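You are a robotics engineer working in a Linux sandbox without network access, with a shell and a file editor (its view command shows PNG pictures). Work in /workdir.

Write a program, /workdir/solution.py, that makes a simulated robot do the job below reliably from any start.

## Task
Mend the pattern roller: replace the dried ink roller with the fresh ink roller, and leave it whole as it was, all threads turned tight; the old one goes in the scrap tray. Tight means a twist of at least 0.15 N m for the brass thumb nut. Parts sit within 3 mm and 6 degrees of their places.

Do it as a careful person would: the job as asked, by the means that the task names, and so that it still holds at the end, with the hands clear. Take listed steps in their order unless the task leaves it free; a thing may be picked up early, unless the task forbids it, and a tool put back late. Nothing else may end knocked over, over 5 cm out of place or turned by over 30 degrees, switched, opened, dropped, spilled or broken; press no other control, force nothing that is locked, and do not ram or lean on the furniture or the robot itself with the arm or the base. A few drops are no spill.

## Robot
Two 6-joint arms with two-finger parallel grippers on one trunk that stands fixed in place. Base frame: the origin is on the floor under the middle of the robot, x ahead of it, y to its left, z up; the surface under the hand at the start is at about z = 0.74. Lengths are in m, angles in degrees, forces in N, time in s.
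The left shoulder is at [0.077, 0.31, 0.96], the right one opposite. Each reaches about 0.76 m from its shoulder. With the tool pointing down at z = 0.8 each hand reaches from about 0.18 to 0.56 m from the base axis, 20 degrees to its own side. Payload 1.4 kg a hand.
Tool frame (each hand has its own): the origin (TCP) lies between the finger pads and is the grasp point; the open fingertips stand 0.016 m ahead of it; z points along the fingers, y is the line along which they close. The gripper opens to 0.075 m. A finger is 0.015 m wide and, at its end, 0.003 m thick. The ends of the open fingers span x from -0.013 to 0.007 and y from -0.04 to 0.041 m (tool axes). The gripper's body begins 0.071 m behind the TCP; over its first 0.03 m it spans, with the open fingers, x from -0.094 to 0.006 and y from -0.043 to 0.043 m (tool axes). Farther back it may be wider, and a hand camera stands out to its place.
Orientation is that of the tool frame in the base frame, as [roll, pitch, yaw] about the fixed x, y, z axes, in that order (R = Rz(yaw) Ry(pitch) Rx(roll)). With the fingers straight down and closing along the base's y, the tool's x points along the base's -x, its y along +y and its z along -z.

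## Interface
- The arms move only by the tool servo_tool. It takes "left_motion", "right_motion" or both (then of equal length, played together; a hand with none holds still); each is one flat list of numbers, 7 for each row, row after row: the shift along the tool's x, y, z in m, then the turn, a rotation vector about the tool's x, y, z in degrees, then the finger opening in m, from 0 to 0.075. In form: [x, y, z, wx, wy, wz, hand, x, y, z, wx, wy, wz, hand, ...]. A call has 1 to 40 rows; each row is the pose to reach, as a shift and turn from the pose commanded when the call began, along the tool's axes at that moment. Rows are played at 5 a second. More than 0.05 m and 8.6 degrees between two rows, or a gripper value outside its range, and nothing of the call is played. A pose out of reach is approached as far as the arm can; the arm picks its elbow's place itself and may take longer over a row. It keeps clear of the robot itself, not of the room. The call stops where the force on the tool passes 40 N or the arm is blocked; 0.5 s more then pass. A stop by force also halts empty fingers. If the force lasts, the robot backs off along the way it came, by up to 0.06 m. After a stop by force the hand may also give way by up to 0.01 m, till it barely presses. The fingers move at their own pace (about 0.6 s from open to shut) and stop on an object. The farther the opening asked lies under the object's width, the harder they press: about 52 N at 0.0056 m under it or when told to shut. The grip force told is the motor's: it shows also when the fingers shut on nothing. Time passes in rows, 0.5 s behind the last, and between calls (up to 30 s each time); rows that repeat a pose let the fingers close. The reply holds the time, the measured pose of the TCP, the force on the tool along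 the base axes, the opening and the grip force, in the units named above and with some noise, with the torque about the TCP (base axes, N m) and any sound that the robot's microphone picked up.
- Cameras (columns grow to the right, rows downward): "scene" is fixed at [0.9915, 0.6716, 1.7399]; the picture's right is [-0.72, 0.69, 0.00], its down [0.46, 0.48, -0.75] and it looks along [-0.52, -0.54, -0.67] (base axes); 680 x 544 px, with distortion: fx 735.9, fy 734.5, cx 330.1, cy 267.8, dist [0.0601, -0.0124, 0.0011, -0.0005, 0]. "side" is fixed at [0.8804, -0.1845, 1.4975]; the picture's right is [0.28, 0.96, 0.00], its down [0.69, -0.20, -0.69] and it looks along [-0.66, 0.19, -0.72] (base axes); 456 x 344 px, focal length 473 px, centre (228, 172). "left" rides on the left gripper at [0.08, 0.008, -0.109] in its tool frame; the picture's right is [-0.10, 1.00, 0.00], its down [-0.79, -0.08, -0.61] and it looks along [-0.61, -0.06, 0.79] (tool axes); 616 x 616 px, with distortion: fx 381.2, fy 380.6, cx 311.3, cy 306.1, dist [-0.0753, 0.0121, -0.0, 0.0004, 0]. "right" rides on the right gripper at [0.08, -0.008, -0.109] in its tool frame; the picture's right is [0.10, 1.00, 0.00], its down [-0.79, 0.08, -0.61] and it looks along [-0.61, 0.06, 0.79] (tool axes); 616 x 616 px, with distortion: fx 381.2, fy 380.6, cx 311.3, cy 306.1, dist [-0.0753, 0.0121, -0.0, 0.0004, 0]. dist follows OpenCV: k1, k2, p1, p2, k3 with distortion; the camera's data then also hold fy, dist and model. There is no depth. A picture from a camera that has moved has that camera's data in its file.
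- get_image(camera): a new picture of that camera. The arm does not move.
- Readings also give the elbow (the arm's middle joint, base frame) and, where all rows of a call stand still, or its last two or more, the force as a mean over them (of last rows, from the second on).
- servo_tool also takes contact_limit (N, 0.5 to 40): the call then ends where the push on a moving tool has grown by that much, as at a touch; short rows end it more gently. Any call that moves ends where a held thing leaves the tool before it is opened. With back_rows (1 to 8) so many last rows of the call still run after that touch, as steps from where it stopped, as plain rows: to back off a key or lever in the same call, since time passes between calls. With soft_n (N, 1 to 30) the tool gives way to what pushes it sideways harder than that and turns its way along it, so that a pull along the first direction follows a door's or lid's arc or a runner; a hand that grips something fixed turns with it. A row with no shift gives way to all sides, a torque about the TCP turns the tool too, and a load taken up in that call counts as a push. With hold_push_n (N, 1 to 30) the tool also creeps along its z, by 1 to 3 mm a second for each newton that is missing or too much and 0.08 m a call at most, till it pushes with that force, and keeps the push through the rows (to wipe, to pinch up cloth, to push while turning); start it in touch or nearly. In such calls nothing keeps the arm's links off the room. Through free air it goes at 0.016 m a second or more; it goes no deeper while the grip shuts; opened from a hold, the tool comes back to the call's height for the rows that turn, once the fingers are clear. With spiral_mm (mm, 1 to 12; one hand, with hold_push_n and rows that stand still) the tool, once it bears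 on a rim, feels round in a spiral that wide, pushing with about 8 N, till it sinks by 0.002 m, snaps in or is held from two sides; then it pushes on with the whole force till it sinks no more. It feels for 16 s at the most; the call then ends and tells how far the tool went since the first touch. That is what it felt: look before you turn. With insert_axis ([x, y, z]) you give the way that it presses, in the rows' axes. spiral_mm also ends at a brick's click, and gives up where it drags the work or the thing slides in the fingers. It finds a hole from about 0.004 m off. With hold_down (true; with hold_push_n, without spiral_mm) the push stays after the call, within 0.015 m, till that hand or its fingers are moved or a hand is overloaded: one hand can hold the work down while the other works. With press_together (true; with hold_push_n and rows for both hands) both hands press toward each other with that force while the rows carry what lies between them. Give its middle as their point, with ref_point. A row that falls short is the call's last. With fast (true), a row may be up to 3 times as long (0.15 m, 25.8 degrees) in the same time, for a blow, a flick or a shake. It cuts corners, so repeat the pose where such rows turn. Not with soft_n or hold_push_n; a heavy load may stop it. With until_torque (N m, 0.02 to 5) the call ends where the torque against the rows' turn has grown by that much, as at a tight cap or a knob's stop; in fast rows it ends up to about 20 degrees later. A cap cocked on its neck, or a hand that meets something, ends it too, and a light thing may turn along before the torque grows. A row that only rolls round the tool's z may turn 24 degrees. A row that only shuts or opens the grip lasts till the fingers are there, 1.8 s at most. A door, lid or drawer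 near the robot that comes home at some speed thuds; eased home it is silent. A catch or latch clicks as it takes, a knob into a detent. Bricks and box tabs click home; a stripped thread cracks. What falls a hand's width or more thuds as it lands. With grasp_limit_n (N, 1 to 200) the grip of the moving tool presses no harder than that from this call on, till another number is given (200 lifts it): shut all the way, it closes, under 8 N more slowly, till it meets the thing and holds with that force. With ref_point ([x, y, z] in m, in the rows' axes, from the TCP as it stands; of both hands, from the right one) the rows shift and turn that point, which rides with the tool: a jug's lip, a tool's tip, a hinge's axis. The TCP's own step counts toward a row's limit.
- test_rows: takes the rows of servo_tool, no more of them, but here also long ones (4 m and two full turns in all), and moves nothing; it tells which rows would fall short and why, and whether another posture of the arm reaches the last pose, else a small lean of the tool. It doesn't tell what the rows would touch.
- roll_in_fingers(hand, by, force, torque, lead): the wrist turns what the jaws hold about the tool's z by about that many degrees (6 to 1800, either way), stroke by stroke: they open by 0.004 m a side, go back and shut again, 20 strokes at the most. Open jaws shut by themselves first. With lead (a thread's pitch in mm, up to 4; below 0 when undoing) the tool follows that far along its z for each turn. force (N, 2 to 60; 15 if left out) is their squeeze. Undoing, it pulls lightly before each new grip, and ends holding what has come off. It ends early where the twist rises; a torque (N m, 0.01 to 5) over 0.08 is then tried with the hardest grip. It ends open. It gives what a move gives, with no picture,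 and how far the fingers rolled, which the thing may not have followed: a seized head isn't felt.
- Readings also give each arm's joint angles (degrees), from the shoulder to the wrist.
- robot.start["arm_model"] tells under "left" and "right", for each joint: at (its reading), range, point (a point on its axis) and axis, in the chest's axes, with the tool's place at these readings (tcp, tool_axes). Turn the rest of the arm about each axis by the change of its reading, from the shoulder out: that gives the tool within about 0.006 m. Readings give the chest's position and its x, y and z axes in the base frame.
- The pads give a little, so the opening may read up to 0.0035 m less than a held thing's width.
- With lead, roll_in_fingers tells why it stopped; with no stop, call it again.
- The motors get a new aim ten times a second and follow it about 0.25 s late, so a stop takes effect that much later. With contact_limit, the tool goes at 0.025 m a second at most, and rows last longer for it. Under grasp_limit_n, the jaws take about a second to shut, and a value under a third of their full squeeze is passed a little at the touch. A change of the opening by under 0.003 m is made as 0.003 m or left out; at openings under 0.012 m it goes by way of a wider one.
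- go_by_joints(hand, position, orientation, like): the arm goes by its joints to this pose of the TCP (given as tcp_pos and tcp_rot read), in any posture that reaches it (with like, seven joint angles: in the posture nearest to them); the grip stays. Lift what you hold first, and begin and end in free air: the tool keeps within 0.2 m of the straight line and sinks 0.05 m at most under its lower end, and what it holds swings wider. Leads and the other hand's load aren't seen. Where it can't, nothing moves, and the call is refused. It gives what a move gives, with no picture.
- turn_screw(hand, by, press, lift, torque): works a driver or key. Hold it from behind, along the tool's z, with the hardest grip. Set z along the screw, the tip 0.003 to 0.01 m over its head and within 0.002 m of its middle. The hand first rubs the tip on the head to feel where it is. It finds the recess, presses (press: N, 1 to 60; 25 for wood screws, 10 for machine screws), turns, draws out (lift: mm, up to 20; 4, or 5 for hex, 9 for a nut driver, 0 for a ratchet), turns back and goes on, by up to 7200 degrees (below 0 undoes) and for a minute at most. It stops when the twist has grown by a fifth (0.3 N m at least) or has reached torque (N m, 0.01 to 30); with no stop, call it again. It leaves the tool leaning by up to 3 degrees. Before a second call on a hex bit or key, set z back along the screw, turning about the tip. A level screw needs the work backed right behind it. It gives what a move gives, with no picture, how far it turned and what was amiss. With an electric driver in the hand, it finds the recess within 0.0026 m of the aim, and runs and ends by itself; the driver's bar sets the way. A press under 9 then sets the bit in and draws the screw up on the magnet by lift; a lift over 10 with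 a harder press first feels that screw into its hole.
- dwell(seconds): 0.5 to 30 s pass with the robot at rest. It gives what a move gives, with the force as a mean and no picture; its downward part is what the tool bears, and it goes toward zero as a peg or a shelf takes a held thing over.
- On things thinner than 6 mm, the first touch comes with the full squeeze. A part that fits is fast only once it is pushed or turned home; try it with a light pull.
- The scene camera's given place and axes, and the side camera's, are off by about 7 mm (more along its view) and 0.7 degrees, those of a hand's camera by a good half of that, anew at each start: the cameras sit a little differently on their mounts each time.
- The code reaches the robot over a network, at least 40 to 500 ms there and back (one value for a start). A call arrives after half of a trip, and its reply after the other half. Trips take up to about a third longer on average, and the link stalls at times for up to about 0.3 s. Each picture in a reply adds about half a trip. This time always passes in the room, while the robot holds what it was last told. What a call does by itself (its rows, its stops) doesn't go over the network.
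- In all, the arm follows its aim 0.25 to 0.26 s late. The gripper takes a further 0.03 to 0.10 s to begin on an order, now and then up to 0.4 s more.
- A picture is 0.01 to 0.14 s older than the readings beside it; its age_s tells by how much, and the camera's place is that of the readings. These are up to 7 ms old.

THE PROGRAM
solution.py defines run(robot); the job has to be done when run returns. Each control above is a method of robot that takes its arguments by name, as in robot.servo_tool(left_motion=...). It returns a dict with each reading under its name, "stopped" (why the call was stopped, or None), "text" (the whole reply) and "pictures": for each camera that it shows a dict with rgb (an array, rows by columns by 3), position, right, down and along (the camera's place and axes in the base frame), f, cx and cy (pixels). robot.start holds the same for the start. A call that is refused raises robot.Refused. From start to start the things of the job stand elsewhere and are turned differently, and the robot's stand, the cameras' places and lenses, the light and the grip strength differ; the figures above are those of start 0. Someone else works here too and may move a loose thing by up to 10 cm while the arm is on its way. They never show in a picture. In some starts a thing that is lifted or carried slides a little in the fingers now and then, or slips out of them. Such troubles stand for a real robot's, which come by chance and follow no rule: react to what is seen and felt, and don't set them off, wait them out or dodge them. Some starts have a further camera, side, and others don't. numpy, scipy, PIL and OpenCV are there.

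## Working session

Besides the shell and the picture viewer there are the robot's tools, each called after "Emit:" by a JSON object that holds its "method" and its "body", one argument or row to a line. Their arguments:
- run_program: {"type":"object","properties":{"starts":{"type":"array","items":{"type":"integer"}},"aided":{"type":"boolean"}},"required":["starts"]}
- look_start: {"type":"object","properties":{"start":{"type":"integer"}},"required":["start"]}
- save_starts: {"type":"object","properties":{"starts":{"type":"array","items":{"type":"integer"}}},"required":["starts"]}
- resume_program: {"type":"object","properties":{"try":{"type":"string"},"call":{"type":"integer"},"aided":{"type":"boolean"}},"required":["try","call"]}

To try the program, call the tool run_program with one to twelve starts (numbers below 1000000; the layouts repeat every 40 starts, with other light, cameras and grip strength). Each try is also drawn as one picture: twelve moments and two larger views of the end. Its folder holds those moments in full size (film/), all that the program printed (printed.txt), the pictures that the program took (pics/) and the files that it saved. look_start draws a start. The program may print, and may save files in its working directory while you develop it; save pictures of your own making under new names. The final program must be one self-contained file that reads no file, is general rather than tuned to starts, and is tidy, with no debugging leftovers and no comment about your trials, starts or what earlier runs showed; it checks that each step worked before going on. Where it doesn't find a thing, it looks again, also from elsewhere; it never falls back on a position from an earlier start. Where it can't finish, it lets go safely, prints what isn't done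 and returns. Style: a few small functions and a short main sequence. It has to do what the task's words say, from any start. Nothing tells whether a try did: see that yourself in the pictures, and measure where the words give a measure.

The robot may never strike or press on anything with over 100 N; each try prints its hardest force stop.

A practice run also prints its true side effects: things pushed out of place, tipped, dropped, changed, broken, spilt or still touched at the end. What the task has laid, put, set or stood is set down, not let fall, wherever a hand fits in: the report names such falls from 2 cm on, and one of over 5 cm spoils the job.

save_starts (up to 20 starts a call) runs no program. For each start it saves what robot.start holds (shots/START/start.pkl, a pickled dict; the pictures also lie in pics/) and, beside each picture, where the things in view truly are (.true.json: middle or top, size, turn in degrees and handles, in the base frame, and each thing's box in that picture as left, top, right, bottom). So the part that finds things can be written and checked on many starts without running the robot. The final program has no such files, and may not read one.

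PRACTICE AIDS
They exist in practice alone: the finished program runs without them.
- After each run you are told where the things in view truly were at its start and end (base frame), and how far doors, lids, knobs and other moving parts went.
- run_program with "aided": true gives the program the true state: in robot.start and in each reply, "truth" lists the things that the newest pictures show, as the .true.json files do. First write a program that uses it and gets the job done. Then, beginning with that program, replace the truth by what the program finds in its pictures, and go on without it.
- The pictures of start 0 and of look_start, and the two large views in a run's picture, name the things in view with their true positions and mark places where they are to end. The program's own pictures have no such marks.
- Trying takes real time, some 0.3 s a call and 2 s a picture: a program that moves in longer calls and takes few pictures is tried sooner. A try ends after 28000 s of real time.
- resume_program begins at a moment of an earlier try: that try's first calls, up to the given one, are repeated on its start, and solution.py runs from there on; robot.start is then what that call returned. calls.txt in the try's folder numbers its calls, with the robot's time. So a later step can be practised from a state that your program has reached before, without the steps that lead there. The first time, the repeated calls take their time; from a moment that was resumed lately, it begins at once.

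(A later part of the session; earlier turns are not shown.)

Emit:
{"method": "run_program", "body": {
  "starts": [1015,1023,1027,1031,1018,1035,1001,1006,1021,1036,1013,1030]
}}

```text
start 1015: the program ran to its end; ended at 935 s after 451 calls; force stops 0; side effects: none; picture: runs/027_start1015/film.png
truly, at the start (base frame, m): stamp wheel middle [0.52, 0.145, 0.77], turned -90.0 degrees; fresh ink roller middle [0.457, 0.297, 0.754], turned 6.0 degrees; side plate middle [0.52, 0.099, 0.788], turned -90.0 degrees; brass thumb nut middle [0.52, 0.057, 0.796], turned -90.0 degrees; dried ink roller middle [0.52, 0.101, 0.77], turned -90.0 degrees; roller scrap top [0.445, -0.115, 0.753], turned -90.0 degrees; pattern roller board middle [0.46, 0.05, 0.75], turned -90.0 degrees; roller frame middle [0.52, 0.053, 0.775], turned -90.0 degrees; scrap tray middle [0.445, -0.115, 0.761], turned -90.0 degrees; ink pad middle [0.67, 0.33, 0.748], turned -90.0 degrees; craft mat middle [0.67, 0.07, 0.741], turned -90.0 degrees; ink pad middle [0.67, 0.47, 0.748], turned -90.0 degrees; word stamp middle [0.62, -0.18, 0.777], turned -90.0 degrees
truly, at the end (base frame, m): stamp wheel middle [0.521, 0.145, 0.77], turned -90.0 degrees; fresh ink roller middle [0.52, 0.101, 0.77], turned 14.0 degrees; side plate middle [0.52, 0.099, 0.788], turned -91.0 degrees; brass thumb nut middle [0.52, 0.057, 0.796], turned 105.0 degrees; dried ink roller middle [0.443, -0.115, 0.766], turned -89.0 degrees; roller scrap top [0.445, -0.115, 0.753], turned -90.0 degrees; scrap tray middle [0.445, -0.115, 0.761], turned -90.0 degrees; chipboard tag middle [0.594, -0.42, 0.8], turned -90.0 degrees; chipboard tag middle [0.638, -0.42, 0.8], turned -90.0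 degrees; word stamp middle [0.62, -0.28, 0.777], turned -90.0 degrees; tag rack middle [0.63, -0.42, 0.759], turned -90.0 degrees
truly, parts that move: tag punch lever turns from 0 (shut) to 26 (open) degrees: -0 at the start, -0 to -0 on the way, -0 at the end
The thumb nut bears a twist of 0.31 N m.
The pattern roller is mended and the dried roller lies in the scrap tray.

start 1023: the program ran to its end; ended at 872 s after 461 calls; force stops 0; side effects: none; picture: runs/027_start1023/film.png
truly, at the start (base frame, m): stamp wheel middle [0.37, 0.045, 0.77], turned -90.0 degrees; fresh ink roller middle [0.184, 0.156, 0.755], turned 89.0 degrees; side plate middle [0.37, -0.001, 0.788], turned -90.0 degrees; brass thumb nut middle [0.37, -0.043, 0.796], turned -90.0 degrees; dried ink roller middle [0.37, 0.001, 0.77], turned -90.0 degrees; roller scrap top [0.295, -0.215, 0.753], turned -90.0 degrees; scrap tray middle [0.295, -0.215, 0.761], turned -90.0 degrees; roller frame middle [0.37, -0.047, 0.775], turned -90.0 degrees; pattern roller board middle [0.31, -0.05, 0.75], turned -90.0 degrees; word stamp middle [0.47, -0.28, 0.777], turned -90.0 degrees; ink pad middle [0.52, 0.23, 0.748], turned -90.0 degrees; craft mat middle [0.52, -0.03, 0.741], turned -90.0 degrees; card offcut middle [0.55, -0.215, 0.741], turned -168.0 degrees; word stamp middle [0.47, -0.38, 0.777], turned -90.0 degrees; ink pad middle [0.52, 0.37, 0.748], turned -90.0 degrees; marker middle [0.575, -0.33, 0.747], turned -96.0 degrees
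truly, at the end (base frame, m): stamp wheel middle [0.371, 0.046, 0.77], turned -90.0 degrees; fresh ink roller middle [0.371, 0.002, 0.77], turned -16.0 degrees; side plate middle [0.37, 0.0, 0.788], turned -90.0 degrees; brass thumb nut middle [0.37, -0.042, 0.796], turned 102.0 degrees; dried ink roller middle [0.296, -0.213, 0.766], turned -91.0 degrees; roller scrap top [0.295, -0.215, 0.753], turned -90.0 degrees; scrap tray middle [0.295, -0.215, 0.761], turned -90.0 degrees; chipboard tag middle [0.445, -0.52, 0.8], turned -90.0 degrees; word stamp middle [0.47, -0.38, 0.777], turned -90.0 degrees; word stamp middle [0.47, -0.28, 0.777], turned -90.0 degrees; glitter jar middle [0.32, 0.66, 0.768], turned -80.0 degrees; glue bottle middle [0.4, 0.65, 0.8], turned -110.0 degrees; tag rack middle [0.48, -0.52, 0.759], turned -90.0 degrees; note card middle [0.467, 0.52, 0.741], turned -90.0 degrees; ink pad middle [0.52, 0.37, 0.748], turned -90.0 degrees; ink pad middle [0.52, 0.23, 0.748], turned -90.0 degrees
The thumb nut bears a twist of 0.29 N m.
The pattern roller is mended and the dried roller lies in the scrap tray.

start 1027: the program ran to its end; ended at 881 s after 459 calls; force stops 0; side effects: none; picture: runs/027_start1027/film.png
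truly, at the start (base frame, m): stamp wheel middle [0.47, 0.095, 0.77], turned -90.0 degrees; fresh ink roller middle [0.284, 0.129, 0.755], turned -94.0 degrees; side plate middle [0.47, 0.049, 0.788], turned -90.0 degrees; brass thumb nut middle [0.47, 0.007, 0.796], turned -90.0 degrees; dried ink roller middle [0.47, 0.051, 0.77], turned -90.0 degrees; roller scrap top [0.395, -0.165, 0.753], turned -90.0 degrees; scrap tray middle [0.395, -0.165, 0.761], turned -90.0 degrees; pattern roller board middle [0.41, 0.0, 0.75], turned -90.0 degrees; roller frame middle [0.47, 0.003, 0.775], turned -90.0 degrees; word stamp middle [0.57, -0.23, 0.777], turned -90.0 degrees; word stamp middle [0.57, -0.33, 0.777], turned -90.0 degrees; craft mat middle [0.62, 0.02, 0.741], turned -90.0 degrees; card offcut middle [0.65, -0.165, 0.741], turned -168.0 degrees; ink pad middle [0.62, 0.28, 0.748], turned -90.0 degrees
truly, at the end (base frame, m): stamp wheel middle [0.471, 0.095, 0.77], turned -90.0 degrees; fresh ink roller middle [0.47, 0.051, 0.77], turned -82.0 degrees; side plate middle [0.47, 0.049, 0.788], turned -91.0 degrees; brass thumb nut middle [0.47, 0.007, 0.796], turned 100.0 degrees; dried ink roller middle [0.395, -0.168, 0.766], turned -92.0 degrees; roller scrap top [0.395, -0.165, 0.753], turned -90.0 degrees; chipboard tag middle [0.544, -0.47, 0.8], turned -90.0 degrees; scrap tray middle [0.395, -0.165, 0.761], turned -90.0 degrees; chipboard tag middle [0.566, -0.47, 0.8], turned -90.0 degrees; chipboard tag middle [0.588, -0.47, 0.8], turned -90.0 degrees; word stamp middle [0.57, -0.33, 0.777], turned -90.0 degrees; tag rack middle [0.58, -0.47, 0.759], turned -90.0 degrees; chipboard tag middle [0.615, -0.47, 0.8], turned -90.0 degrees; glitter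 jar middle [0.42, 0.71, 0.768], turned -80.0 degrees; word stamp middle [0.57, -0.23, 0.777], turned -90.0 degrees; ink pad middle [0.62, 0.42, 0.748], turned -90.0 degrees
truly, parts that move: tag punch lever turns from 0 (shut) to 26 (open) degrees: -0 at the start, -0 to -0 on the way, -0 at the end
The thumb nut bears a twist of 0.28 N m.
The pattern roller is mended and the dried roller lies in the scrap tray.

start 1031: the program ran to its end; ended at 829 s after 453 calls; force stops 0; side effects: none; picture: runs/027_start1031/film.png
truly, at the start (base frame, m): stamp wheel middle [0.42, 0.095, 0.77], turned -90.0 degrees; fresh ink roller middle [0.486, 0.184, 0.754], turned -95.0 degrees; side plate middle [0.42, 0.049, 0.788], turned -90.0 degrees; brass thumb nut middle [0.42, 0.007, 0.796], turned -90.0 degrees; dried ink roller middle [0.42, 0.051, 0.77], turned -90.0 degrees; roller scrap top [0.345, -0.165, 0.753], turned -90.0 degrees; scrap tray middle [0.345, -0.165, 0.761], turned -90.0 degrees; pattern roller board middle [0.36, 0.0, 0.75], turned -90.0 degrees; roller frame middle [0.42, 0.003, 0.775], turned -90.0 degrees; glitter jar middle [0.37, 0.71, 0.768], turned -80.0 degrees; word stamp middle [0.52, -0.23, 0.777], turned -90.0 degrees; glue bottle middle [0.45, 0.7, 0.8], turned -110.0 degrees; craft mat middle [0.57, 0.02, 0.741], turned -90.0 degrees; note card middle [0.517, 0.57, 0.741], turned -90.0 degrees; ink pad middle [0.57, 0.42, 0.748], turned -90.0 degrees; card offcut middle [0.6, -0.165, 0.741], turned -168.0 degrees
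truly, at the end (base frame, m): stamp wheel middle [0.421, 0.094, 0.77], turned -90.0 degrees; fresh ink roller middle [0.421, 0.051, 0.77], turned 43.0 degrees; side plate middle [0.421, 0.048, 0.788], turned -90.0 degrees; brass thumb nut middle [0.42, 0.006, 0.796], turned 95.0 degrees; dried ink roller middle [0.349, -0.168, 0.766], turned -69.0 degrees; roller scrap top [0.345, -0.165, 0.753], turned -90.0 degrees; chipboard tag middle [0.494, -0.47, 0.8], turned -90.0 degrees; chipboard tag middle [0.516, -0.47, 0.8], turned -90.0 degrees; scrap tray middle [0.345, -0.165, 0.761], turned -90.0 degrees; chipboard tag middle [0.538, -0.47, 0.8], turned -90.0 degrees; word stamp middle [0.52, -0.33, 0.777], turned -90.0 degrees; tag rack middle [0.53, -0.47, 0.759], turned -90.0 degrees; chipboard tag middle [0.565, -0.47, 0.8], turned -90.0 degrees; word stamp middle [0.52, -0.23, 0.777], turned -90.0 degrees; ink pad middle [0.57, 0.42, 0.748], turned -90.0 degrees; note card middle [0.517, 0.57, 0.741], turned -90.0 degrees
truly, parts that move: tag punch lever turns from 0 (shut) to 26 (open) degrees: -0 at the start, -0 to -0 on the way, -0 at the end
The thumb nut bears a twist of 0.32 N m.
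The pattern roller is mended and the dried roller lies in the scrap tray.

start 1018: the program ran to its end; ended at 809 s after 447 calls; force stops 0; side effects: none; picture: runs/027_start1018/film.png
truly, at the start (base frame, m): stamp wheel middle [0.37, 0.095, 0.77], turned -90.0 degrees; fresh ink roller middle [0.42, 0.034, 0.759], turned -109.0 degrees; side plate middle [0.37, 0.049, 0.788], turned -90.0 degrees; brass thumb nut middle [0.37, 0.007, 0.796], turned -90.0 degrees; dried ink roller middle [0.37, 0.051, 0.77], turned -90.0 degrees; roller scrap top [0.251, 0.133, 0.753], turned -61.0 degrees; scrap tray middle [0.251, 0.133, 0.761], turned -61.0 degrees; pattern roller board middle [0.31, 0.0, 0.75], turned -90.0 degrees; roller frame middle [0.37, 0.003, 0.775], turned -90.0 degrees; word stamp middle [0.47, -0.23, 0.777], turned -90.0 degrees; ink pad middle [0.52, 0.28, 0.748], turned -90.0 degrees; craft mat middle [0.52, 0.02, 0.741], turned -90.0 degrees; card offcut middle [0.55, -0.165, 0.741], turned -168.0 degrees; word stamp middle [0.47, -0.33, 0.777], turned -90.0 degrees; ink pad middle [0.52, 0.42, 0.748], turned -90.0 degrees
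truly, at the end (base frame, m): stamp wheel middle [0.371, 0.095, 0.77], turned -90.0 degrees; fresh ink roller middle [0.371, 0.052, 0.77], turned -76.0 degrees; side plate middle [0.371, 0.049, 0.788], turned -91.0 degrees; brass thumb nut middle [0.37, 0.007, 0.796], turned 102.0 degrees; dried ink roller middle [0.253, 0.133, 0.766], turned -84.0 degrees; roller scrap top [0.251, 0.133, 0.753], turned -61.0 degrees; chipboard tag middle [0.444, -0.47, 0.8], turned -90.0 degrees; word stamp middle [0.47, -0.33, 0.777], turned -90.0 degrees; tag rack middle [0.48, -0.47, 0.759], turned -90.0 degrees; ink pad middle [0.52, 0.42, 0.748], turned -90.0 degrees; word stamp middle [0.47, -0.23, 0.777], turned -90.0 degrees; scrap tray middle [0.252, 0.133, 0.761], turned -61.0 degrees; note card middle [0.467, 0.57, 0.741], turned -90.0 degrees; ink pad middle [0.52, 0.28, 0.748], turned -90.0 degrees; glitter jar middle [0.32, 0.71, 0.768], turned -80.0 degrees; glue bottle middle [0.4, 0.7, 0.8], turned -110.0 degrees
truly, parts that move: tag punch lever turns from 0 (shut) to 26 (open) degrees: -0 at the start, -0 to -0 on the way, -0 at the end; eyelet press ram slides from 0 (shut) to 48 (open) mm: -0 at the start, -0 to -0 on the way, -0 at the end; eyelet press handle turns from 0 (shut) to 60 (open) degrees: -0 at the start, -0 to -0 on the way, -0 at the end
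The thumb nut bears a twist of 0.28 N m.
The pattern roller is mended and the dried roller lies in the scrap tray.

start 1035: the program ran to its end; ended at 1013 s after 572 calls; force stops 0; side effects: none; picture: runs/027_start1035/film.png
truly, at the start (base frame, m): stamp wheel middle [0.52, 0.095, 0.77], turned -90.0 degrees; fresh ink roller middle [0.347, 0.175, 0.758], turned 11.0 degrees; side plate middle [0.52, 0.049, 0.788], turned -90.0 degrees; brass thumb nut middle [0.52, 0.007, 0.796], turned -90.0 degrees; dried ink roller middle [0.52, 0.051, 0.77], turned -90.0 degrees; roller scrap top [0.445, -0.165, 0.753], turned -90.0 degrees; scrap tray middle [0.445, -0.165, 0.761], turned -90.0 degrees; pattern roller board middle [0.46, 0.0, 0.75], turned -90.0 degrees; roller frame middle [0.52, 0.003, 0.775], turned -90.0 degrees; ink pad middle [0.67, 0.28, 0.748], turned -90.0 degrees; word stamp middle [0.62, -0.23, 0.777], turned -90.0 degrees; ink pad middle [0.67, 0.42, 0.748], turned -90.0 degrees
truly, at the end (base frame, m): stamp wheel middle [0.521, 0.095, 0.77], turned -91.0 degrees; fresh ink roller middle [0.521, 0.051, 0.77], turned 3.0 degrees; side plate middle [0.52, 0.049, 0.788], turned -91.0 degrees; brass thumb nut middle [0.52, 0.007, 0.796], turned 76.0 degrees; dried ink roller middle [0.448, -0.164, 0.766], turned -90.0 degrees; roller scrap top [0.445, -0.165, 0.753], turned -90.0 degrees; scrap tray middle [0.445, -0.165, 0.761], turned -90.0 degrees; chipboard tag middle [0.594, -0.47, 0.8], turned -90.0 degrees; chipboard tag middle [0.616, -0.47, 0.8], turned -90.0 degrees; glitter jar middle [0.47, 0.71, 0.768], turned -80.0 degrees; word stamp middle [0.62, -0.33, 0.777], turned -90.0 degrees
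truly, parts that move: eyelet press handle turns from 0 (shut) to 60 (open) degrees: -0 at the start, -0 to -0 on the way, -0 at the end; eyelet press ram slides from 0 (shut) to 48 (open) mm: -0 at the start, -0 to -0 on the way, -0 at the end; tag punch lever turns from 0 (shut) to 26 (open) degrees: -0 at the start, -0 to -0 on the way, -0 at the end
The thumb nut slipped out of the fingers.
The side plate slipped out of the fingers.
The thumb nut bears a twist of 0.32 N m.
The pattern roller is mended and the dried roller lies in the scrap tray.

start 1001: the program ran to its end; ended at 1047 s after 571 calls; force stops 0; side effects: none; picture: runs/027_start1001/film.png
truly, at the start (base frame, m): stamp wheel middle [0.52, 0.095, 0.77], turned -90.0 degrees; fresh ink roller middle [0.461, 0.198, 0.762], turned -56.0 degrees; side plate middle [0.52, 0.049, 0.788], turned -90.0 degrees; brass thumb nut middle [0.52, 0.007, 0.796], turned -90.0 degrees; dried ink roller middle [0.52, 0.051, 0.77], turned -90.0 degrees; roller scrap top [0.445, -0.165, 0.753], turned -90.0 degrees; scrap tray middle [0.445, -0.165, 0.761], turned -90.0 degrees; pattern roller board middle [0.46, 0.0, 0.75], turned -90.0 degrees; roller frame middle [0.52, 0.003, 0.775], turned -90.0 degrees; word stamp middle [0.62, -0.23, 0.777], turned -90.0 degrees; word stamp middle [0.62, -0.33, 0.777], turned -90.0 degrees
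truly, at the end (base frame, m): stamp wheel middle [0.52, 0.095, 0.77], turned -92.0 degrees; fresh ink roller middle [0.52, 0.051, 0.77], turned -54.0 degrees; side plate middle [0.52, 0.049, 0.788], turned -90.0 degrees; brass thumb nut middle [0.52, 0.007, 0.796], turned 140.0 degrees; dried ink roller middle [0.45, -0.17, 0.766], turned -69.0 degrees; roller scrap top [0.445, -0.165, 0.753], turned -90.0 degrees; scrap tray middle [0.445, -0.165, 0.761], turned -90.0 degrees; chipboard tag middle [0.594, -0.47, 0.8], turned -90.0 degrees; chipboard tag middle [0.616, -0.47, 0.8], turned -90.0 degrees; chipboard tag middle [0.638, -0.47, 0.8], turned -90.0 degrees; glitter jar middle [0.47, 0.71, 0.768], turned -80.0 degrees; word stamp middle [0.62, -0.33, 0.777], turned -90.0 degrees; tag rack middle [0.63, -0.47, 0.759], turned -90.0 degrees
truly, parts that move: tag punch lever turns from 0 (shut) to 26 (open) degrees: -0 at the start, -0 to -0 on the way, -0 at the end
The thumb nut bears a twist of 0.27 N m.
The pattern roller is mended and the dried roller lies in the scrap tray.

start 1006: the program ran to its end; ended at 990 s after 505 calls; force stops 0; side effects: none; picture: runs/027_start1006/film.png
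truly, at the start (base frame, m): stamp wheel middle [0.52, 0.095, 0.77], turned -90.0 degrees; fresh ink roller middle [0.419, 0.131, 0.762], turned 95.0 degrees; side plate middle [0.52, 0.049, 0.788], turned -90.0 degrees; brass thumb nut middle [0.52, 0.007, 0.796], turned -90.0 degrees; dried ink roller middle [0.52, 0.051, 0.77], turned -90.0 degrees; roller scrap top [0.445, -0.165, 0.753], turned -90.0 degrees; scrap tray middle [0.445, -0.165, 0.761], turned -90.0 degrees; pattern roller board middle [0.46, 0.0, 0.75], turned -90.0 degrees; roller frame middle [0.52, 0.003, 0.775], turned -90.0 degrees; word stamp middle [0.62, -0.23, 0.777], turned -90.0 degrees; ink pad middle [0.67, 0.28, 0.748], turned -90.0 degrees; word stamp middle [0.62, -0.33, 0.777], turned -90.0 degrees; ink pad middle [0.67, 0.42, 0.748], turned -90.0 degrees; craft mat middle [0.67, 0.02, 0.741], turned -90.0 degrees
truly, at the end (base frame, m): stamp wheel middle [0.521, 0.094, 0.77], turned -90.0 degrees; fresh ink roller middle [0.521, 0.051, 0.77], turned 95.0 degrees; side plate middle [0.52, 0.049, 0.788], turned -91.0 degrees; brass thumb nut middle [0.52, 0.007, 0.796], turned 138.0 degrees; dried ink roller middle [0.445, -0.168, 0.766], turned -69.0 degrees; roller scrap top [0.445, -0.165, 0.753], turned -90.0 degrees; scrap tray middle [0.445, -0.165, 0.761], turned -90.0 degrees; chipboard tag middle [0.594, -0.47, 0.8], turned -90.0 degrees; chipboard tag middle [0.616, -0.47, 0.8], turned -90.0 degrees; word stamp middle [0.62, -0.33, 0.777], turned -90.0 degrees; chipboard tag middle [0.638, -0.47, 0.8], turned -90.0 degrees; glitter jar middle [0.47, 0.71, 0.768], turned -80.0 degrees; tag rack middle [0.63, -0.47, 0.759], turned -90.0 degrees
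truly, parts that move: eyelet press handle turns from 0 (shut) to 60 (open) degrees: -0 at the start, -0 to -0 on the way, -0 at the end; tag punch lever turns from 0 (shut) to 26 (open) degrees: -0 at the start, -0 to -0 on the way, -0 at the end
The thumb nut slipped out of the fingers.
The thumb nut bears a twist of 0.28 N m.
The pattern roller is mended and the dried roller lies in the scrap tray.

start 1021: the program ran to its end; ended at 1007 s after 503 calls; force stops 0; side effects: none; picture: runs/027_start1021/film.png
truly, at the start (base frame, m): stamp wheel middle [0.52, 0.095, 0.77], turned -90.0 degrees; fresh ink roller middle [0.446, -0.058, 0.762], turned -150.0 degrees; side plate middle [0.52, 0.049, 0.788], turned -90.0 degrees; brass thumb nut middle [0.52, 0.007, 0.796], turned -90.0 degrees; dried ink roller middle [0.52, 0.051, 0.77], turned -90.0 degrees; roller scrap top [0.445, -0.165, 0.753], turned -90.0 degrees; scrap tray middle [0.445, -0.165, 0.761], turned -90.0 degrees; pattern roller board middle [0.46, 0.0, 0.75], turned -90.0 degrees; roller frame middle [0.52, 0.003, 0.775], turned -90.0 degrees; word stamp middle [0.62, -0.23, 0.777], turned -90.0 degrees; word stamp middle [0.62, -0.33, 0.777], turned -90.0 degrees; craft mat middle [0.67, 0.02, 0.741], turned -90.0 degrees
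truly, at the end (base frame, m): stamp wheel middle [0.521, 0.094, 0.77], turned -91.0 degrees; fresh ink roller middle [0.52, 0.051, 0.77], turned -151.0 degrees; side plate middle [0.521, 0.049, 0.788], turned -90.0 degrees; brass thumb nut middle [0.52, 0.006, 0.796], turned 81.0 degrees; dried ink roller middle [0.447, -0.168, 0.766], turned -68.0 degrees; roller scrap top [0.445, -0.165, 0.753], turned -90.0 degrees; scrap tray middle [0.445, -0.165, 0.761], turned -90.0 degrees; chipboard tag middle [0.595, -0.47, 0.8], turned -90.0 degrees; chipboard tag middle [0.617, -0.47, 0.8], turned -90.0 degrees; word stamp middle [0.62, -0.33, 0.777], turned -90.0 degrees; chipboard tag middle [0.639, -0.47, 0.8], turned -90.0 degrees
truly, parts that move: tag punch lever turns from 0 (shut) to 26 (open) degrees: -0 at the start, -0 to -0 on the way, -0 at the end
The thumb nut bears a twist of 0.31 N m.
The pattern roller is mended and the dried roller lies in the scrap tray.

start 1036: the program ran to its end; ended at 827 s after 481 calls; force stops 0; side effects: none; picture: runs/027_start1036/film.png
truly, at the start (base frame, m): stamp wheel middle [0.52, 0.095, 0.77], turned -90.0 degrees; fresh ink roller middle [0.463, 0.031, 0.762], turned -141.0 degrees; side plate middle [0.52, 0.049, 0.788], turned -90.0 degrees; brass thumb nut middle [0.52, 0.007, 0.796], turned -90.0 degrees; dried ink roller middle [0.52, 0.051, 0.77], turned -90.0 degrees; roller scrap top [0.445, -0.165, 0.753], turned -90.0 degrees; scrap tray middle [0.445, -0.165, 0.761], turned -90.0 degrees; pattern roller board middle [0.46, 0.0, 0.75], turned -90.0 degrees; roller frame middle [0.52, 0.003, 0.775], turned -90.0 degrees; word stamp middle [0.62, -0.23, 0.777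], turned -90.0 degrees; word stamp middle [0.62, -0.33, 0.777], turned -90.0 degrees; craft mat middle [0.67, 0.02, 0.741], turned -90.0 degrees; ink pad middle [0.67, 0.28, 0.748], turned -90.0 degrees
truly, at the end (base frame, m): stamp wheel middle [0.521, 0.095, 0.77], turned -90.0 degrees; fresh ink roller middle [0.52, 0.052, 0.77], turned 138.0 degrees; side plate middle [0.52, 0.049, 0.788], turned -91.0 degrees; brass thumb nut middle [0.52, 0.007, 0.796], turned 93.0 degrees; dried ink roller middle [0.447, -0.168, 0.766], turned -70.0 degrees; roller scrap top [0.445, -0.165, 0.753], turned -90.0 degrees; scrap tray middle [0.445, -0.165, 0.761], turned -90.0 degrees; chipboard tag middle [0.594, -0.47, 0.8], turned -90.0 degrees; chipboard tag middle [0.616, -0.47, 0.8], turned -90.0 degrees; chipboard tag middle [0.638, -0.47, 0.8], turned -90.0 degrees; word stamp middle [0.62, -0.33, 0.777], turned -90.0 degrees; tag rack middle [0.63, -0.47, 0.759], turned -90.0 degrees
truly, parts that move: eyelet press handle turns from 0 (shut) to 60 (open) degrees: -0 at the start, -0 to -0 on the way, -0 at the end; tag punch lever turns from 0 (shut) to 26 (open) degrees: -0 at the start, -0 to -0 on the way, -0 at the end
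The thumb nut bears a twist of 0.28 N m.
The pattern roller is mended and the dried roller lies in the scrap tray.

start 1013: the program ran to its end; ended at 874 s after 418 calls; force stops 0; side effects: none; picture: runs/027_start1013/film.png
truly, at the start (base frame, m): stamp wheel middle [0.52, 0.145, 0.77], turned -90.0 degrees; fresh ink roller middle [0.464, 0.053, 0.762], turned 66.0 degrees; side plate middle [0.52, 0.099, 0.788], turned -90.0 degrees; brass thumb nut middle [0.52, 0.057, 0.796], turned -90.0 degrees; dried ink roller middle [0.52, 0.101, 0.77], turned -90.0 degrees; roller scrap top [0.445, -0.115, 0.753], turned -90.0 degrees; pattern roller board middle [0.46, 0.05, 0.75], turned -90.0 degrees; roller frame middle [0.52, 0.053, 0.775], turned -90.0 degrees; scrap tray middle [0.445, -0.115, 0.761], turned -90.0 degrees; craft mat middle [0.67, 0.07, 0.741], turned -90.0 degrees; word stamp middle [0.62, -0.18, 0.777], turned -90.0 degrees
truly, at the end (base frame, m): stamp wheel middle [0.521, 0.144, 0.77], turned -89.0 degrees; fresh ink roller middle [0.52, 0.101, 0.77], turned -38.0 degrees; side plate middle [0.52, 0.099, 0.788], turned -91.0 degrees; brass thumb nut middle [0.52, 0.056, 0.796], turned 102.0 degrees; dried ink roller middle [0.441, -0.117, 0.766], turned -43.0 degrees; roller scrap top [0.445, -0.115, 0.753], turned -90.0 degrees; chipboard tag middle [0.594, -0.42, 0.8], turned -90.0 degrees; scrap tray middle [0.445, -0.115, 0.761], turned -90.0 degrees; chipboard tag middle [0.616, -0.42, 0.8], turned -90.0 degrees; chipboard tag middle [0.638, -0.42, 0.8], turned -90.0 degrees; tag rack middle [0.63, -0.42, 0.759], turned -90.0 degrees; word stamp middle [0.62, -0.28, 0.777], turned -90.0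 degrees
truly, parts that move: tag punch lever turns from 0 (shut) to 26 (open) degrees: -0 at the start, -0 to -0 on the way, -0 at the end
The thumb nut bears a twist of 0.29 N m.
The pattern roller is mended and the dried roller lies in the scrap tray.

start 1030: the program ran to its end; ended at 1039 s after 464 calls; force stops 0; side effects: none; picture: runs/027_start1030/film.png
truly, at the start (base frame, m): stamp wheel middle [0.52, 0.145, 0.77], turned -90.0 degrees; fresh ink roller middle [0.419, 0.138, 0.762], turned -160.0 degrees; side plate middle [0.52, 0.099, 0.788], turned -90.0 degrees; brass thumb nut middle [0.52, 0.057, 0.796], turned -90.0 degrees; dried ink roller middle [0.52, 0.101, 0.77], turned -90.0 degrees; roller scrap top [0.445, -0.115, 0.753], turned -90.0 degrees; scrap tray middle [0.445, -0.115, 0.761], turned -90.0 degrees; pattern roller board middle [0.46, 0.05, 0.75], turned -90.0 degrees; roller frame middle [0.52, 0.053, 0.775], turned -90.0 degrees; word stamp middle [0.62, -0.18, 0.777], turned -90.0 degrees; word stamp middle [0.62, -0.28, 0.777], turned -90.0 degrees; ink pad middle [0.67, 0.33, 0.748], turned -90.0 degrees; craft mat middle [0.67, 0.07, 0.741], turned -90.0 degrees
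truly, at the end (base frame, m): stamp wheel middle [0.52, 0.144, 0.77], turned -90.0 degrees; fresh ink roller middle [0.52, 0.101, 0.77], turned -161.0 degrees; side plate middle [0.52, 0.099, 0.788], turned -91.0 degrees; brass thumb nut middle [0.52, 0.056, 0.796], turned 108.0 degrees; dried ink roller middle [0.446, -0.117, 0.766], turned -69.0 degrees; roller scrap top [0.445, -0.115, 0.753], turned -90.0 degrees; chipboard tag middle [0.594, -0.42, 0.8], turned -90.0 degrees; chipboard tag middle [0.616, -0.42, 0.8], turned -90.0 degrees; scrap tray middle [0.445, -0.115, 0.761], turned -90.0 degrees; chipboard tag middle [0.638, -0.42, 0.8], turned -90.0 degrees; tag rack middle [0.63, -0.42, 0.759], turned -90.0 degrees; word stamp middle [0.62, -0.28, 0.777], turned -90.0 degrees; pattern roller board middle [0.46, 0.05, 0.75], turned -90.0 degrees; chipboard tag middle [0.665, -0.42, 0.8], turned -90.0 degrees
truly, parts that move: tag punch lever turns from 0 (shut) to 26 (open) degrees: -0 at the start, -0 to -0 on the way, -0 at the end
The thumb nut bears a twist of 0.29 N m.
The pattern roller is mended and the dried roller lies in the scrap tray.
```

```bash
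cd /workdir; python3 dev/sum.py 027 | cut -c1-230
```

```text
== 027_start1001 571 1046s real time 1862.97 | The thumb nut bears a twist of 0.27 N m. The pattern roller is mended and the dried roller lies in the scrap tray.
  spot:fresh spot:tray spot:tray SHORT@143['stopped in row 16 (left hand): the held thing left the tool; the commanded pose is now t 17strokes 
  147 nut l[-10. 29. 3.6 0. 29. 0. ] slid(0.2 -0.2 -2.9)@163 lift4/3.5 2strokes 
  192 nut r[10. 29. 3.6 0. 29. 0. ] lift4/-0.0 
  218 plate l[-90. 29. 5.5 -2. 29. 0. ] lift5/-0.0 slid(3.7 6.2 3.7)@241 
  247 old l[-90. 36. 5. 0. 36. 0.] lift5/-0.1 high 
  280 fresh l[-90. 22. 5. 0. 22. 0.] al2>z34.01 al0>z-0.18 
  310 plate l[-90. 29. 1.8 -2. 29. 0. ] slid(1.9 -0.3 1.5)@327 al3>z0.11 
  339 nut l[-10. 22. 3.6 0. 22. 0. ] al7>z4.21 al0>z0.18 19strokes tight 0.02 0.27 -0.00 spot:tray
== 027_start1006 505 989s real time 1757.18 | The thumb nut slipped out of the fingers. The thumb nut bears a twist of 0.28 N m. The pattern roller is mended and the dried roller lies in the scrap tray.
  spot:fresh spot:tray spot:tray 19strokes 
  148 nut l[-10. 22. 3.6 0. 22. 0. ] lift5/-0.0 high 
  176 plate l[-90. 22. 5.5 -2. 22. 0. ] lift5/-0.1 
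  203 old l[-90. 36. 5. 0. 36. 0.] lift4/-0.1 high 
  237 fresh l[-90. 22. 5. 0. 22. 0.] al3>z27.97 al0>z27.94 al1>z28.1 al0>z-0.23 
  276 plate l[-90. 22. 1.8 -2. 22. 0. ] al1>z0.12 
  300 nut l[-10. 22. 3.6 0. 22. 0. ] SHORT@312['stopped in row 5 (left hand): the held thing left the tool; the commanded pose is now th SLIP nut@312 spot:nut 
  319 nut l[-50. 22. 3.6 0. 22. 0. ] al1>z-0.56 18strokes tight 0.02 0.28 0.19 spot:tray
== 027_start1013 418 874s real time 1524.67 | The thumb nut bears a twist of 0.29 N m. The pattern roller is mended and the dried roller lies in the scrap tray.
  spot:fresh spot:tray spot:tray 14strokes 
  122 nut l[-50. 15. 3.6 0. 15. 0. ] lift5/-0.1 
  148 plate l[-90. 22. 5.5 -2. 22. 0. ] lift6/0.1 
  176 old l[-90. 22. 5. 0. 22. 0.] lift7/-0.0 spot:tray 
  210 fresh l[10. 15. 5. 0. 15. 0.] BLIND@218 BLIND@221 al5>z0.11 
  241 plate l[-90. 15. 1.8 -2. 15. 0. ] al2>z0.31 
  265 nut l[-10. 15. 3.6 0. 15. 0. ] al2>z0.07 13strokes tight 0.00 0.29 0.13 spot:tray
== 027_start1015 451 934s real time 1578.70 | The thumb nut bears a twist of 0.31 N m. The pattern roller is mended and the dried roller lies in the scrap tray.
  spot:fresh spot:fresh spot:tray spot:tray 14strokes 
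  127 nut l[-10. 15. 3.6 0. 15. 0. ] lift5/0.1 high 
  153 plate l[-90. 15. 5.5 -2. 15. 0. ] lift5/0.0 
  179 old l[-90. 29. 5. 0. 29. 0.] lift4/0.1 high 
  209 fresh l[ 95. 36. 7. 0. -28. 24.92] 
  232 fresh l[-90. 15. 5. 0. 15. 0.] al3>z-0.05 
  259 plate l[-90. 15. 5.5 -2. 15. 0. ] al3>z0.12 
  286 nut l[-10. 15. 3.6 0. 15. 0. ] al4>z-0.06 13strokes tight 0.01 0.31 0.00 spot:tray
== 027_start1018 447 808s real time 1418.41 | The thumb nut bears a twist of 0.28 N m. The pattern roller is mended and the dried roller lies in the scrap tray.
  spot:fresh spot:tray 14strokes 
  109 nut l[-10. 15. 3.6 0. 15. 0. ] lift4/0.1 
  135 plate r[90. 15. 5.5 -2. 15. 0. ] lift4/0.1 
  165 old l[-90. 15. 5. 0. 15. 0.] lift7/-0.0 
  197 fresh l[-10. 22. 5. 0. 22. 0.] 
  202 fresh l[-1.01 15. 7. 0. 32.28 0. ] slid(1.3 0.4 1.1)@217 BLIND@217 
  223 fresh l[-90. 15. 5. 0. 15. 0.] slid(1.1 -1.2 0.1)@238 al1>z-0.22 
  246 plate r[90. 15. 5.5 -2. 15. 0. ] slid(0.4 -1.1 0.2)@262 al3>z0.53 
  274 nut l[-10. 15. 3.6 0. 15. 0. ] al1>z-0.5 13strokes tight 0.02 0.28 0.00 spot:tray
== 027_start1021 503 1007s real time 1735.33 | The thumb nut bears a twist of 0.31 N m. The pattern roller is mended and the dried roller lies in the scrap tray.
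  spot:fresh spot:tray spot:tray 19strokes 
  155 nut l[-10. 22. 3.6 0. 22. 0. ] lift7/0.2 
  185 plate l[-90. 22. 5.5 -2. 22. 0. ] lift6/0.1 
  211 old l[-90. 36. 5. 0. 36. 0.] lift4/-0.0 slid(-1.2 -1.1 1.7)@232 high 
  241 fresh l[-90. 22. 5. 0. 22. 0.] al6>z21.6 al0>z-0.23 
  275 plate l[-90. 22. 1.8 -2. 22. 0. ] slid(0.5 -1.4 0.6)@291 slid(0.3 -0.4 -5.3)@301 al4>z17.83 al0>z18.01 al3>z16.68 slid(-0.1 0.1 2.2)@314 al0>z-0.11 
  318 nut l[-10. 22. 3.6 0. 22. 0. ] al1>z0.19 18strokes tight 0.02 0.31 -0.00 spot:tray
== 027_start1023 461 871s real time 1407.15 | The thumb nut bears a twist of 0.29 N m. The pattern roller is mended and the dried roller lies in the scrap tray.
  spot:fresh spot:fresh spot:tray spot:tray 14strokes 
  119 nut l[-10. 15. 3.6 0. 15. 0. ] lift5/0.1 
  146 plate r[90. 15. 5.5 -2. 15. 0. ] lift5/0.9 
  175 old r[90. 15. 5. 0. 15. 0.] lift4/-0.2 
  207 fresh l[ -0.22 -28. 7. 0. 36. 26. ] slid(-1.8 4.0 5.6)@225 spot:fresh 
  234 fresh l[-90. 15. 5. 0. 15. 0.] al2>z-0.05 
  260 plate l[-90. 15. 5.5 -2. 15. 0. ] al2>z0.33 
  288 nut l[-10. 15. 3.6 0. 15. 0. ] al1>z-0.92 13strokes tight 0.03 0.29 0.00 spot:tray
== 027_start1027 459 880s real time 1518.17 | The thumb nut bears a twist of 0.28 N m. The pattern roller is mended and the dried roller lies in the scrap tray.
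  spot:fresh spot:tray spot:tray 14strokes 
  116 nut l[-10. 15. 3.6 0. 15. 0. ] lift4/-0.0 high 
  144 plate l[-90. 15. 5.5 -2. 15. 0. ] lift5/0.1 
  173 old l[-90. 29. 5. 0. 29. 0.] lift6/-0.1 high 
  205 fresh l[ -3.54 -28. 7. 0. 36. 26. ] slid(-0.2 0.3 -2.9)@221 
  227 fresh l[-90. 15. 5. 0. 15. 0.] al4>z28.14 al0>z28.85 al1>z28.17 al0>z28.18 al1>z0.01 
  269 plate l[-90. 15. 1.8 -2. 15. 0. ] al7>z0.12 
  303 nut l[-90. 15. 3.6 0. 15. 0. ] al4>z-0.36 13strokes tight 0.02 0.28 -0.00 spot:tray
== 027_start1030 464 1038s real time 1733.47 | The thumb nut bears a twist of 0.29 N m. The pattern roller is mended and the dried roller lies in the scrap tray.
  spot:fresh spot:tray spot:tray 14strokes 
  125 nut l[-90. 22. 3.6 0. 22. 0. ] lift4/-0.1 high 
  155 plate l[-90. 15. 1.8 -2. 15. 0. ] lift8/0.1 
  183 old l[-90. 29. 5. 0. 29. 0.] lift4/0.0 slid(-1.1 -1.0 1.5)@205 high 
  214 fresh l[-90. 15. 5. 0. 15. 0.] al6>z28.82 al0>z27.89 al1>z-0.12 
  253 plate l[-90. 15. 5.5 -2. 15. 0. ] al10>z-0.28 
  294 nut l[-10. 15. 3.6 0. 15. 0. ] al8>z-0.87 13strokes tight 0.02 0.29 -0.00 spot:tray
== 027_start1031 453 829s real time 1403.61 | The thumb nut bears a twist of 0.32 N m. The pattern roller is mended and the dried roller lies in the scrap tray.
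  spot:fresh spot:tray spot:tray 14strokes 
  112 nut l[-10. 15. 3.6 0. 15. 0. ] lift4/-0.1 
  138 plate r[90. 15. 5.5 -2. 15. 0. ] lift4/1.0 
  166 old l[-90. 22. 5. 0. 22. 0.] lift6/-0.1 high 
  198 fresh l[ -4.66 36. 7. 0. -28. 26. ] 
  221 fresh l[-90. 15. 5. 0. 15. 0.] al3>z-0.2 
  250 plate l[-90. 15. 5.5 -2. 15. 0. ] al3>z-0.04 
  279 nut l[-10. 15. 3.6 0. 15. 0. ] al2>z-0.37 13strokes tight 0.02 0.32 -0.00 spot:tray
== 027_start1035 572 1012s real time 1692.19 | The thumb nut slipped out of the fingers. The side plate slipped out of the fingers. The thumb nut bears a twist of 0.32 N m. The pattern roller is mended and the dried roller lies in
  spot:fresh spot:fresh spot:tray spot:tray 19strokes 
  172 nut l[-30. 22. 3.6 0. 22. 0. ] lift9/0.1 SHORT@194['stopped in row 7 (left hand): the held thing left the tool; the commanded pose is now th SLIP nut@194 spot:nut spot:nut spot:nut 
  213 plate l[-90. 22. 5.5 -2. 22. 0. ] lift5/0.1 SHORT@234['stopped in row 5 (left hand): the held thing left the tool; the commanded pose is now th SLIP plate@234 
  238 old r[90. 36. 5. 0. 36. 0.] lift6/0.0 slid(-0.1 -2.8 1.6)@262 
  270 fresh l[-7.47 15. 7. 0. -2.72 0. ] 
  278 fresh l[ -8.19 22. 7. 0. -17.09 0. ] 
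  283 fresh l[ 0.19 29. 7. 0. 5.55 0. ] slid(1.4 -0.1 -0.5)@297 
  303 fresh l[-90. 22. 5. 0. 22. 0.] al4>z-0.24 
  333 plate l[-90. 22. 1.8 -2. 22. 0. ] slid(1.3 2.9 1.8)@349 al1>z0.01 
  357 nut l[-10. 22. 3.6 0. 22. 0. ] al4>z0.21 18strokes tight 0.01 0.32 -0.00 spot:tray
== 027_start1036 481 826s real time 1582.49 | The thumb nut bears a twist of 0.28 N m. The pattern roller is mended and the dried roller lies in the scrap tray.
  spot:fresh spot:tray spot:tray 17strokes 
  138 nut l[-10. 22. 3.6 0. 22. 0. ] lift6/0.0 high high 
  169 plate l[-90. 15. 1.8 22. 15. 0. ] lift5/0.1 
  198 old l[-90. 36. 5. 0. 36. 0.] slid(-1.7 -1.2 0.9)@215 lift4/-0.0 slid(-1.6 -1.5 2.0)@220 
  228 fresh l[-10. 15. 5. 0. 15. 0.] BLIND@236 BLIND@239 al6>z29.5 al0>z28.6 al1>z37.85 al0>z29.39 al0>z27.9 al0>z-0.16 
  274 plate l[-90. 22. 1.8 -2. 22. 0. ] al4>z-0.11 
  304 nut l[-10. 22. 3.6 0. 22. 0. ] al1>z-0.06 17strokes tight 0.03 0.28 0.10 spot:tray
```

View /workdir/runs/027_start1035/film.png

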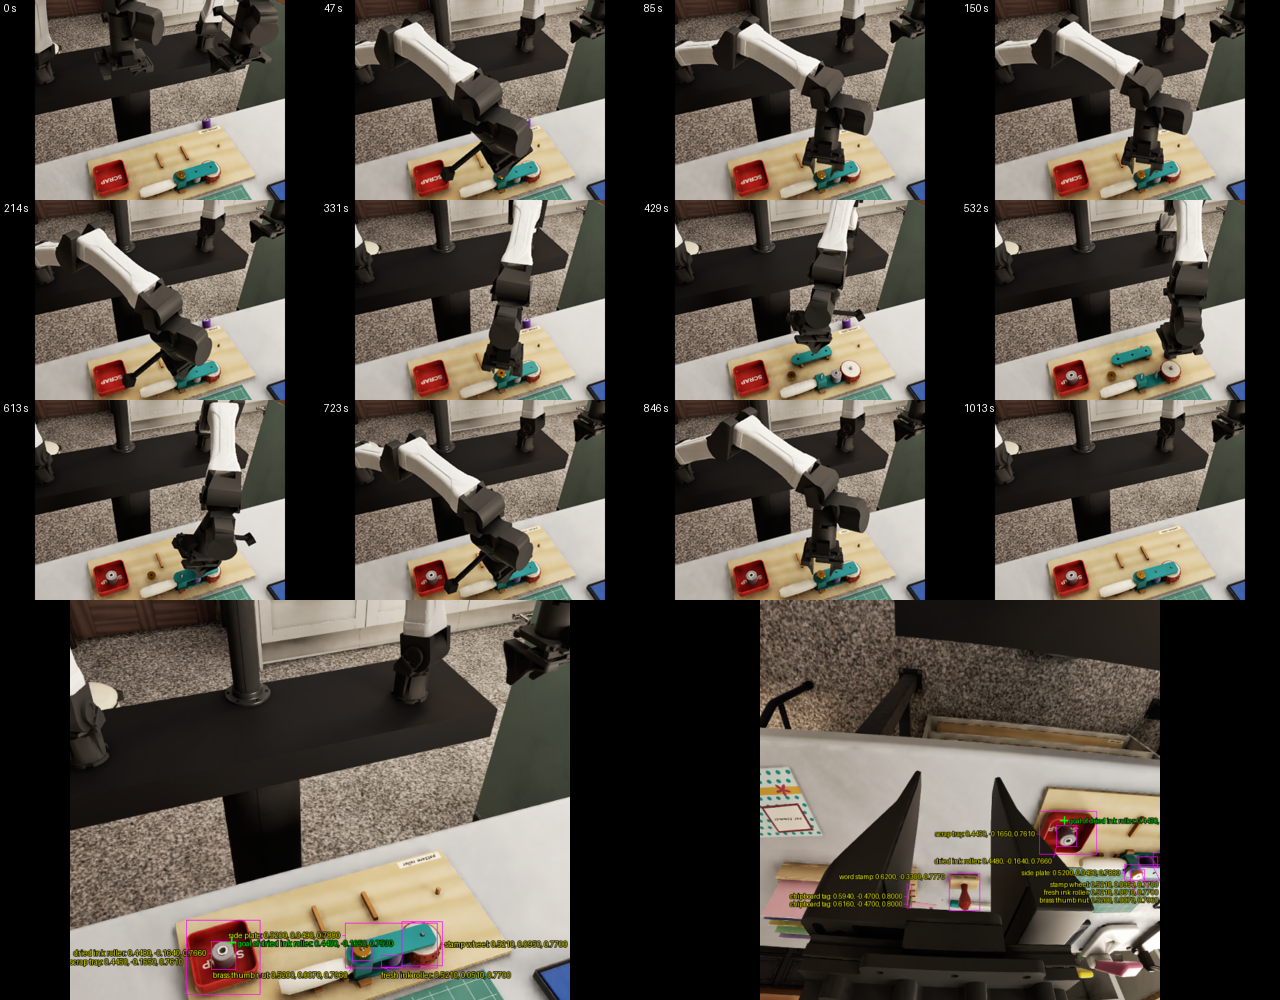

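```bash
cd /workdir; grep -E "plan|track|spot|replan|gripped|down|seated" runs/026_start22/notes.txt | awk '$1>130 && $1<215' | cut -c1-170; cat dev/vw.py | head -40
```

```text
135 292s down [ -50.3 -109.1   11.8  117.3   59.1] -0.55 T(-48,-107,12 -24/85)
138 297s    track nut 0.67 [ -45.8 -102.3    6.8 -110.5   20.8] T(-49,-107,12 -40/90)
139 297s    track fresh 0.96 [ 39.6 114.4  12.7  61.9   0. ] T(39,114,13 -146/0)
139 297s    track tray 1.00 [ -77.4 -216.8   12.    -0.1    0. ] T(-75,-216,12 -90/0)
139 297s plan nut right [69.53 22.    7.    0.    1.22  0.  ] put 90.00 1.22 [ -50. -110.    5.    0.    0.] (45,)
143 304s    track nut 0.77 [ -48.6 -104.     7.2  -12.7   19.8] T(-49,-107,12 -40/90)
143 304s    replan [ -5.6    3.49   0.    -0.    -0.   -82.25] 0.96 6.00 36.98
144 304s    track fresh 0.96 [ 39.2 114.   12.7  77.5   0. ] T(39,114,13 -146/0)
144 304s    track tray 0.93 [ -76.8 -216.8   12.    -0.1    0. ] T(-75,-216,12 -90/0)
144 304s plan nut left [-12.72  29.     7.     0.    36.    12.82] put -30.00 36.00 [ -50. -110.    5.    0.    0.] (38,)
148 319s    track nut 0 [ -48.5 -102.4    7.5  -16.2   27.6] T(-49,-107,12 -40/90)
152 331s    spot nut 0.62 [ -49.2 -107.7   11.9   50.5   90. ] T(-49,-107,12 -40/90)
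153 331s    track fresh 0.99 [  39.2  114.2   12.7 -112.8    0. ] T(39,114,13 -146/0)
153 331s    track tray 0.87 [ -76.9 -216.8   12.     0.1    0. ] T(-75,-216,12 -90/0)
153 331s plan nut right [ 50.5  36.    7.    0.  -28.   26. ] put 110.00 28.00 [ -50. -110.    5.    0.    0.] (30,)
156 340s    track nut 0.72 [ -49.1 -107.7   11.9   49.1   90. ] T(-49,-107,12 -40/90)
158 343s    track nut 0.66 [ -45.9 -102.9    6.6 -115.8   17.6] T(-49,-107,12 -40/90)
158 343s    replan [ 4.66  3.91 -3.7  -0.   -0.   15.11] 72.38 5.43 25.78
159 343s    track fresh 0.96 [ 39.4 114.3  12.7 106.    0. ] T(39,114,13 -146/0)
159 343s    track tray 0.98 [ -77.3 -216.8   12.    -0.2    0. ] T(-75,-216,12 -90/0)
159 343s plan nut right [64.18 15.    7.    0.   -2.62  0.  ] put 90.00 2.62 [ -50. -110.    5.    0.    0.] (43,)
163 350s    track nut 0 [ -51.  -109.7    9.8 -114.1   21.9] T(-49,-107,12 -40/90)
167 356s    spot nut 0.77 [ -51.3 -108.4   11.9   52.9   90. ] T(-49,-107,12 -40/90)
169 361s    spot nut 0.62 [ -49.3 -107.8   11.9   49.    90. ] T(-49,-107,12 -40/90)
170 361s    track fresh 0.97 [ 39.2 114.2  12.7 124.9   0. ] T(39,114,13 -146/0)
170 361s    track tray 0.90 [ -77.  -216.8   12.     0.1    0. ] T(-75,-216,12 -90/0)
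170 361s plan nut right [ 48.99  29.     7.     0.   -28.    33.  ] put 110.00 28.00 [ -50. -110.    5.    0.    0.] (28,)
173 369s    track nut 0.89 [ -49.3 -107.7   11.9   49.6   90. ] T(-49,-107,12 -40/90)
175 373s    track nut 0.70 [ -49.2 -107.5   11.9   49.9   90. ] T(-49,-107,12 -40/90)
177 376s    track nut 0.68 [ -46.  -103.1    6.5 -117.3   16.3] T(-49,-107,12 -40/90)
177 376s    replan [ 4.15  3.72 -3.7   0.   -0.   12.8 ] 73.68 5.34 30.80
178 376s    track fresh 0.97 [ 39.  114.4  12.7  80.4   0. ] T(39,114,13 -146/0)
178 376s    track tray 0.98 [ -76.9 -216.8   12.    -0.1    0. ] T(-75,-216,12 -90/0)
178 376s plan nut right [62.71 15.    7.    0.   -1.32  0.  ] put 70.00 1.32 [ -50. -110.    5.    0.    0.] (42,)
181 381s    track nut 0 [ -47.6 -105.     6.6 -115.8   22. ] T(-49,-107,12 -40/90)
185 387s    spot nut 0.79 [ -50.6 -106.9   11.9   52.9   90. ] T(-49,-107,12 -40/90)
187 392s    spot nut 0.61 [ -49.3 -107.2   11.9   52.1   90. ] T(-49,-107,12 -40/90)
188 392s    track fresh 0.97 [ 38.7 114.5  12.7 115.6   0. ] T(39,114,13 -146/0)
188 392s    track tray 0.86 [ -77.2 -216.7   12.     0.1    0. ] T(-75,-216,12 -90/0)
188 392s plan nut right [ 52.12  36.     7.     0.   -28.    26.  ] put 110.00 28.00 [ -50. -110.    5.    0.    0.] (26,)
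191 401s    track nut 0.77 [ -49.2 -107.7   11.9   49.7   90. ] T(-49,-107,12 -40/90)
193 404s    track nut 0.62 [ -46.  -102.8    6.5 -111.3   16.6] T(-49,-107,12 -40/90)
193 404s    replan [ 5.01  3.79 -3.7  -0.    0.   18.93] 73.38 5.32 27.28
194 404s    track fresh 0.97 [  39.2  114.3   12.7 -162.9    0. ] T(39,114,13 -146/0)
194 404s    track tray 0.98 [ -77.3 -216.8   12.    -0.2    0. ] T(-75,-216,12 -90/0)
194 404s plan nut right [68.67 22.    7.    0.    5.38  0.  ] put 70.00 5.38 [ -50. -110.    5.    0.    0.] (41,)
198 411s    track nut 0 [ -47.5 -103.9    8.4 -113.3   12.3] T(-49,-107,12 -40/90)
201 417s    spot nut 0.64 [ -49.  -107.    12.3   54.    81.8] T(-49,-107,12 -40/90)
202 417s    track fresh 0.99 [ 39.  114.2  12.7 159.6   0. ] T(39,114,13 -146/0)
202 417s    track tray 0.88 [ -77.1 -216.7   12.     0.     0. ] T(-75,-216,12 -90/0)
202 417s plan nut right [ 54.04  29.     7.     0.   -28.    41.21] put 110.00 28.00 [ -50. -110.    5.    0.    0.] (20,)
205 426s    track nut 0.93 [ -49.3 -107.8   11.9   49.6   90. ] T(-49,-107,12 -40/90)
207 430s    track nut 0.74 [ -49.2 -107.6   11.9   49.7   90. ] T(-49,-107,12 -40/90)
209 433s    track nut 0.69 [ -46.1 -103.1    6.4 -115.5   15.3] T(-49,-107,12 -40/90)
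209 433s    replan [ 4.31  3.8  -3.7   0.    0.   14.8 ] 66.54 5.23 31.23
210 433s    track fresh 0.97 [ 39.  114.4  12.7 113.5   0. ] T(39,114,13 -146/0)
210 433s    track tray 0.92 [ -76.7 -216.8   12.    -0.1    0. ] T(-75,-216,12 -90/0)
210 433s plan nut right [64.46 22.    7.    0.    6.75  0.  ] put 70.00 6.75 [ -50. -110.    5.    0.    0.] (36,)
214 440s    track nut 0.76 [ -48.5 -103.7    6.9  -17.4   16.9] T(-49,-107,12 -40/90)
214 440s    replan [ -4.8    4.79   0.    -0.    -0.   -81.89] 1.69 5.68 38.01
from load import *
# overlay of the model as believed at the given looks:  vw.py RUN calls...
import sys
def views(run,cs,s=1,names=None):
    L=calls(run); K=pickle.load(open(rundir(run)+'/kept.pkl','rb')); ims=[]
    for k in K:
        if k['call'] not in cs: continue
        pic=Picture(data(L[k['call']][2]['pictures'][k['side']])); pic.place=k['cam']
        P={**FIXED,'frame':k['frame'],**k['loose'],**{n:k['frame']@p for n,p in k['mounted'].items()}}
        if k['load']: P[k['load']]=k['tcp']@k['hold']
        o=Outline(pic,placed(P),spacing=5)
        im=draw(pic,outline=o,s=s); cv2.putText(im,str(k['call']),(5,20),0,.7,(0,0,255),2); ims.append(im)
    return ims
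if __name__=='__main__':
    s=float(os.environ.get('S',1))
    ims=views(sys.argv[1],set(map(int,sys.argv[2:])),s)
    ims=[im[:int(430*s)] for im in ims]
    while len(ims)%2: ims.append(ims[0]*0)
    cv2.imwrite('/workdir/v/m.png',np.vstack([np.hstack(ims[i:i+2]) for i in range(0,len(ims),2)]))
```

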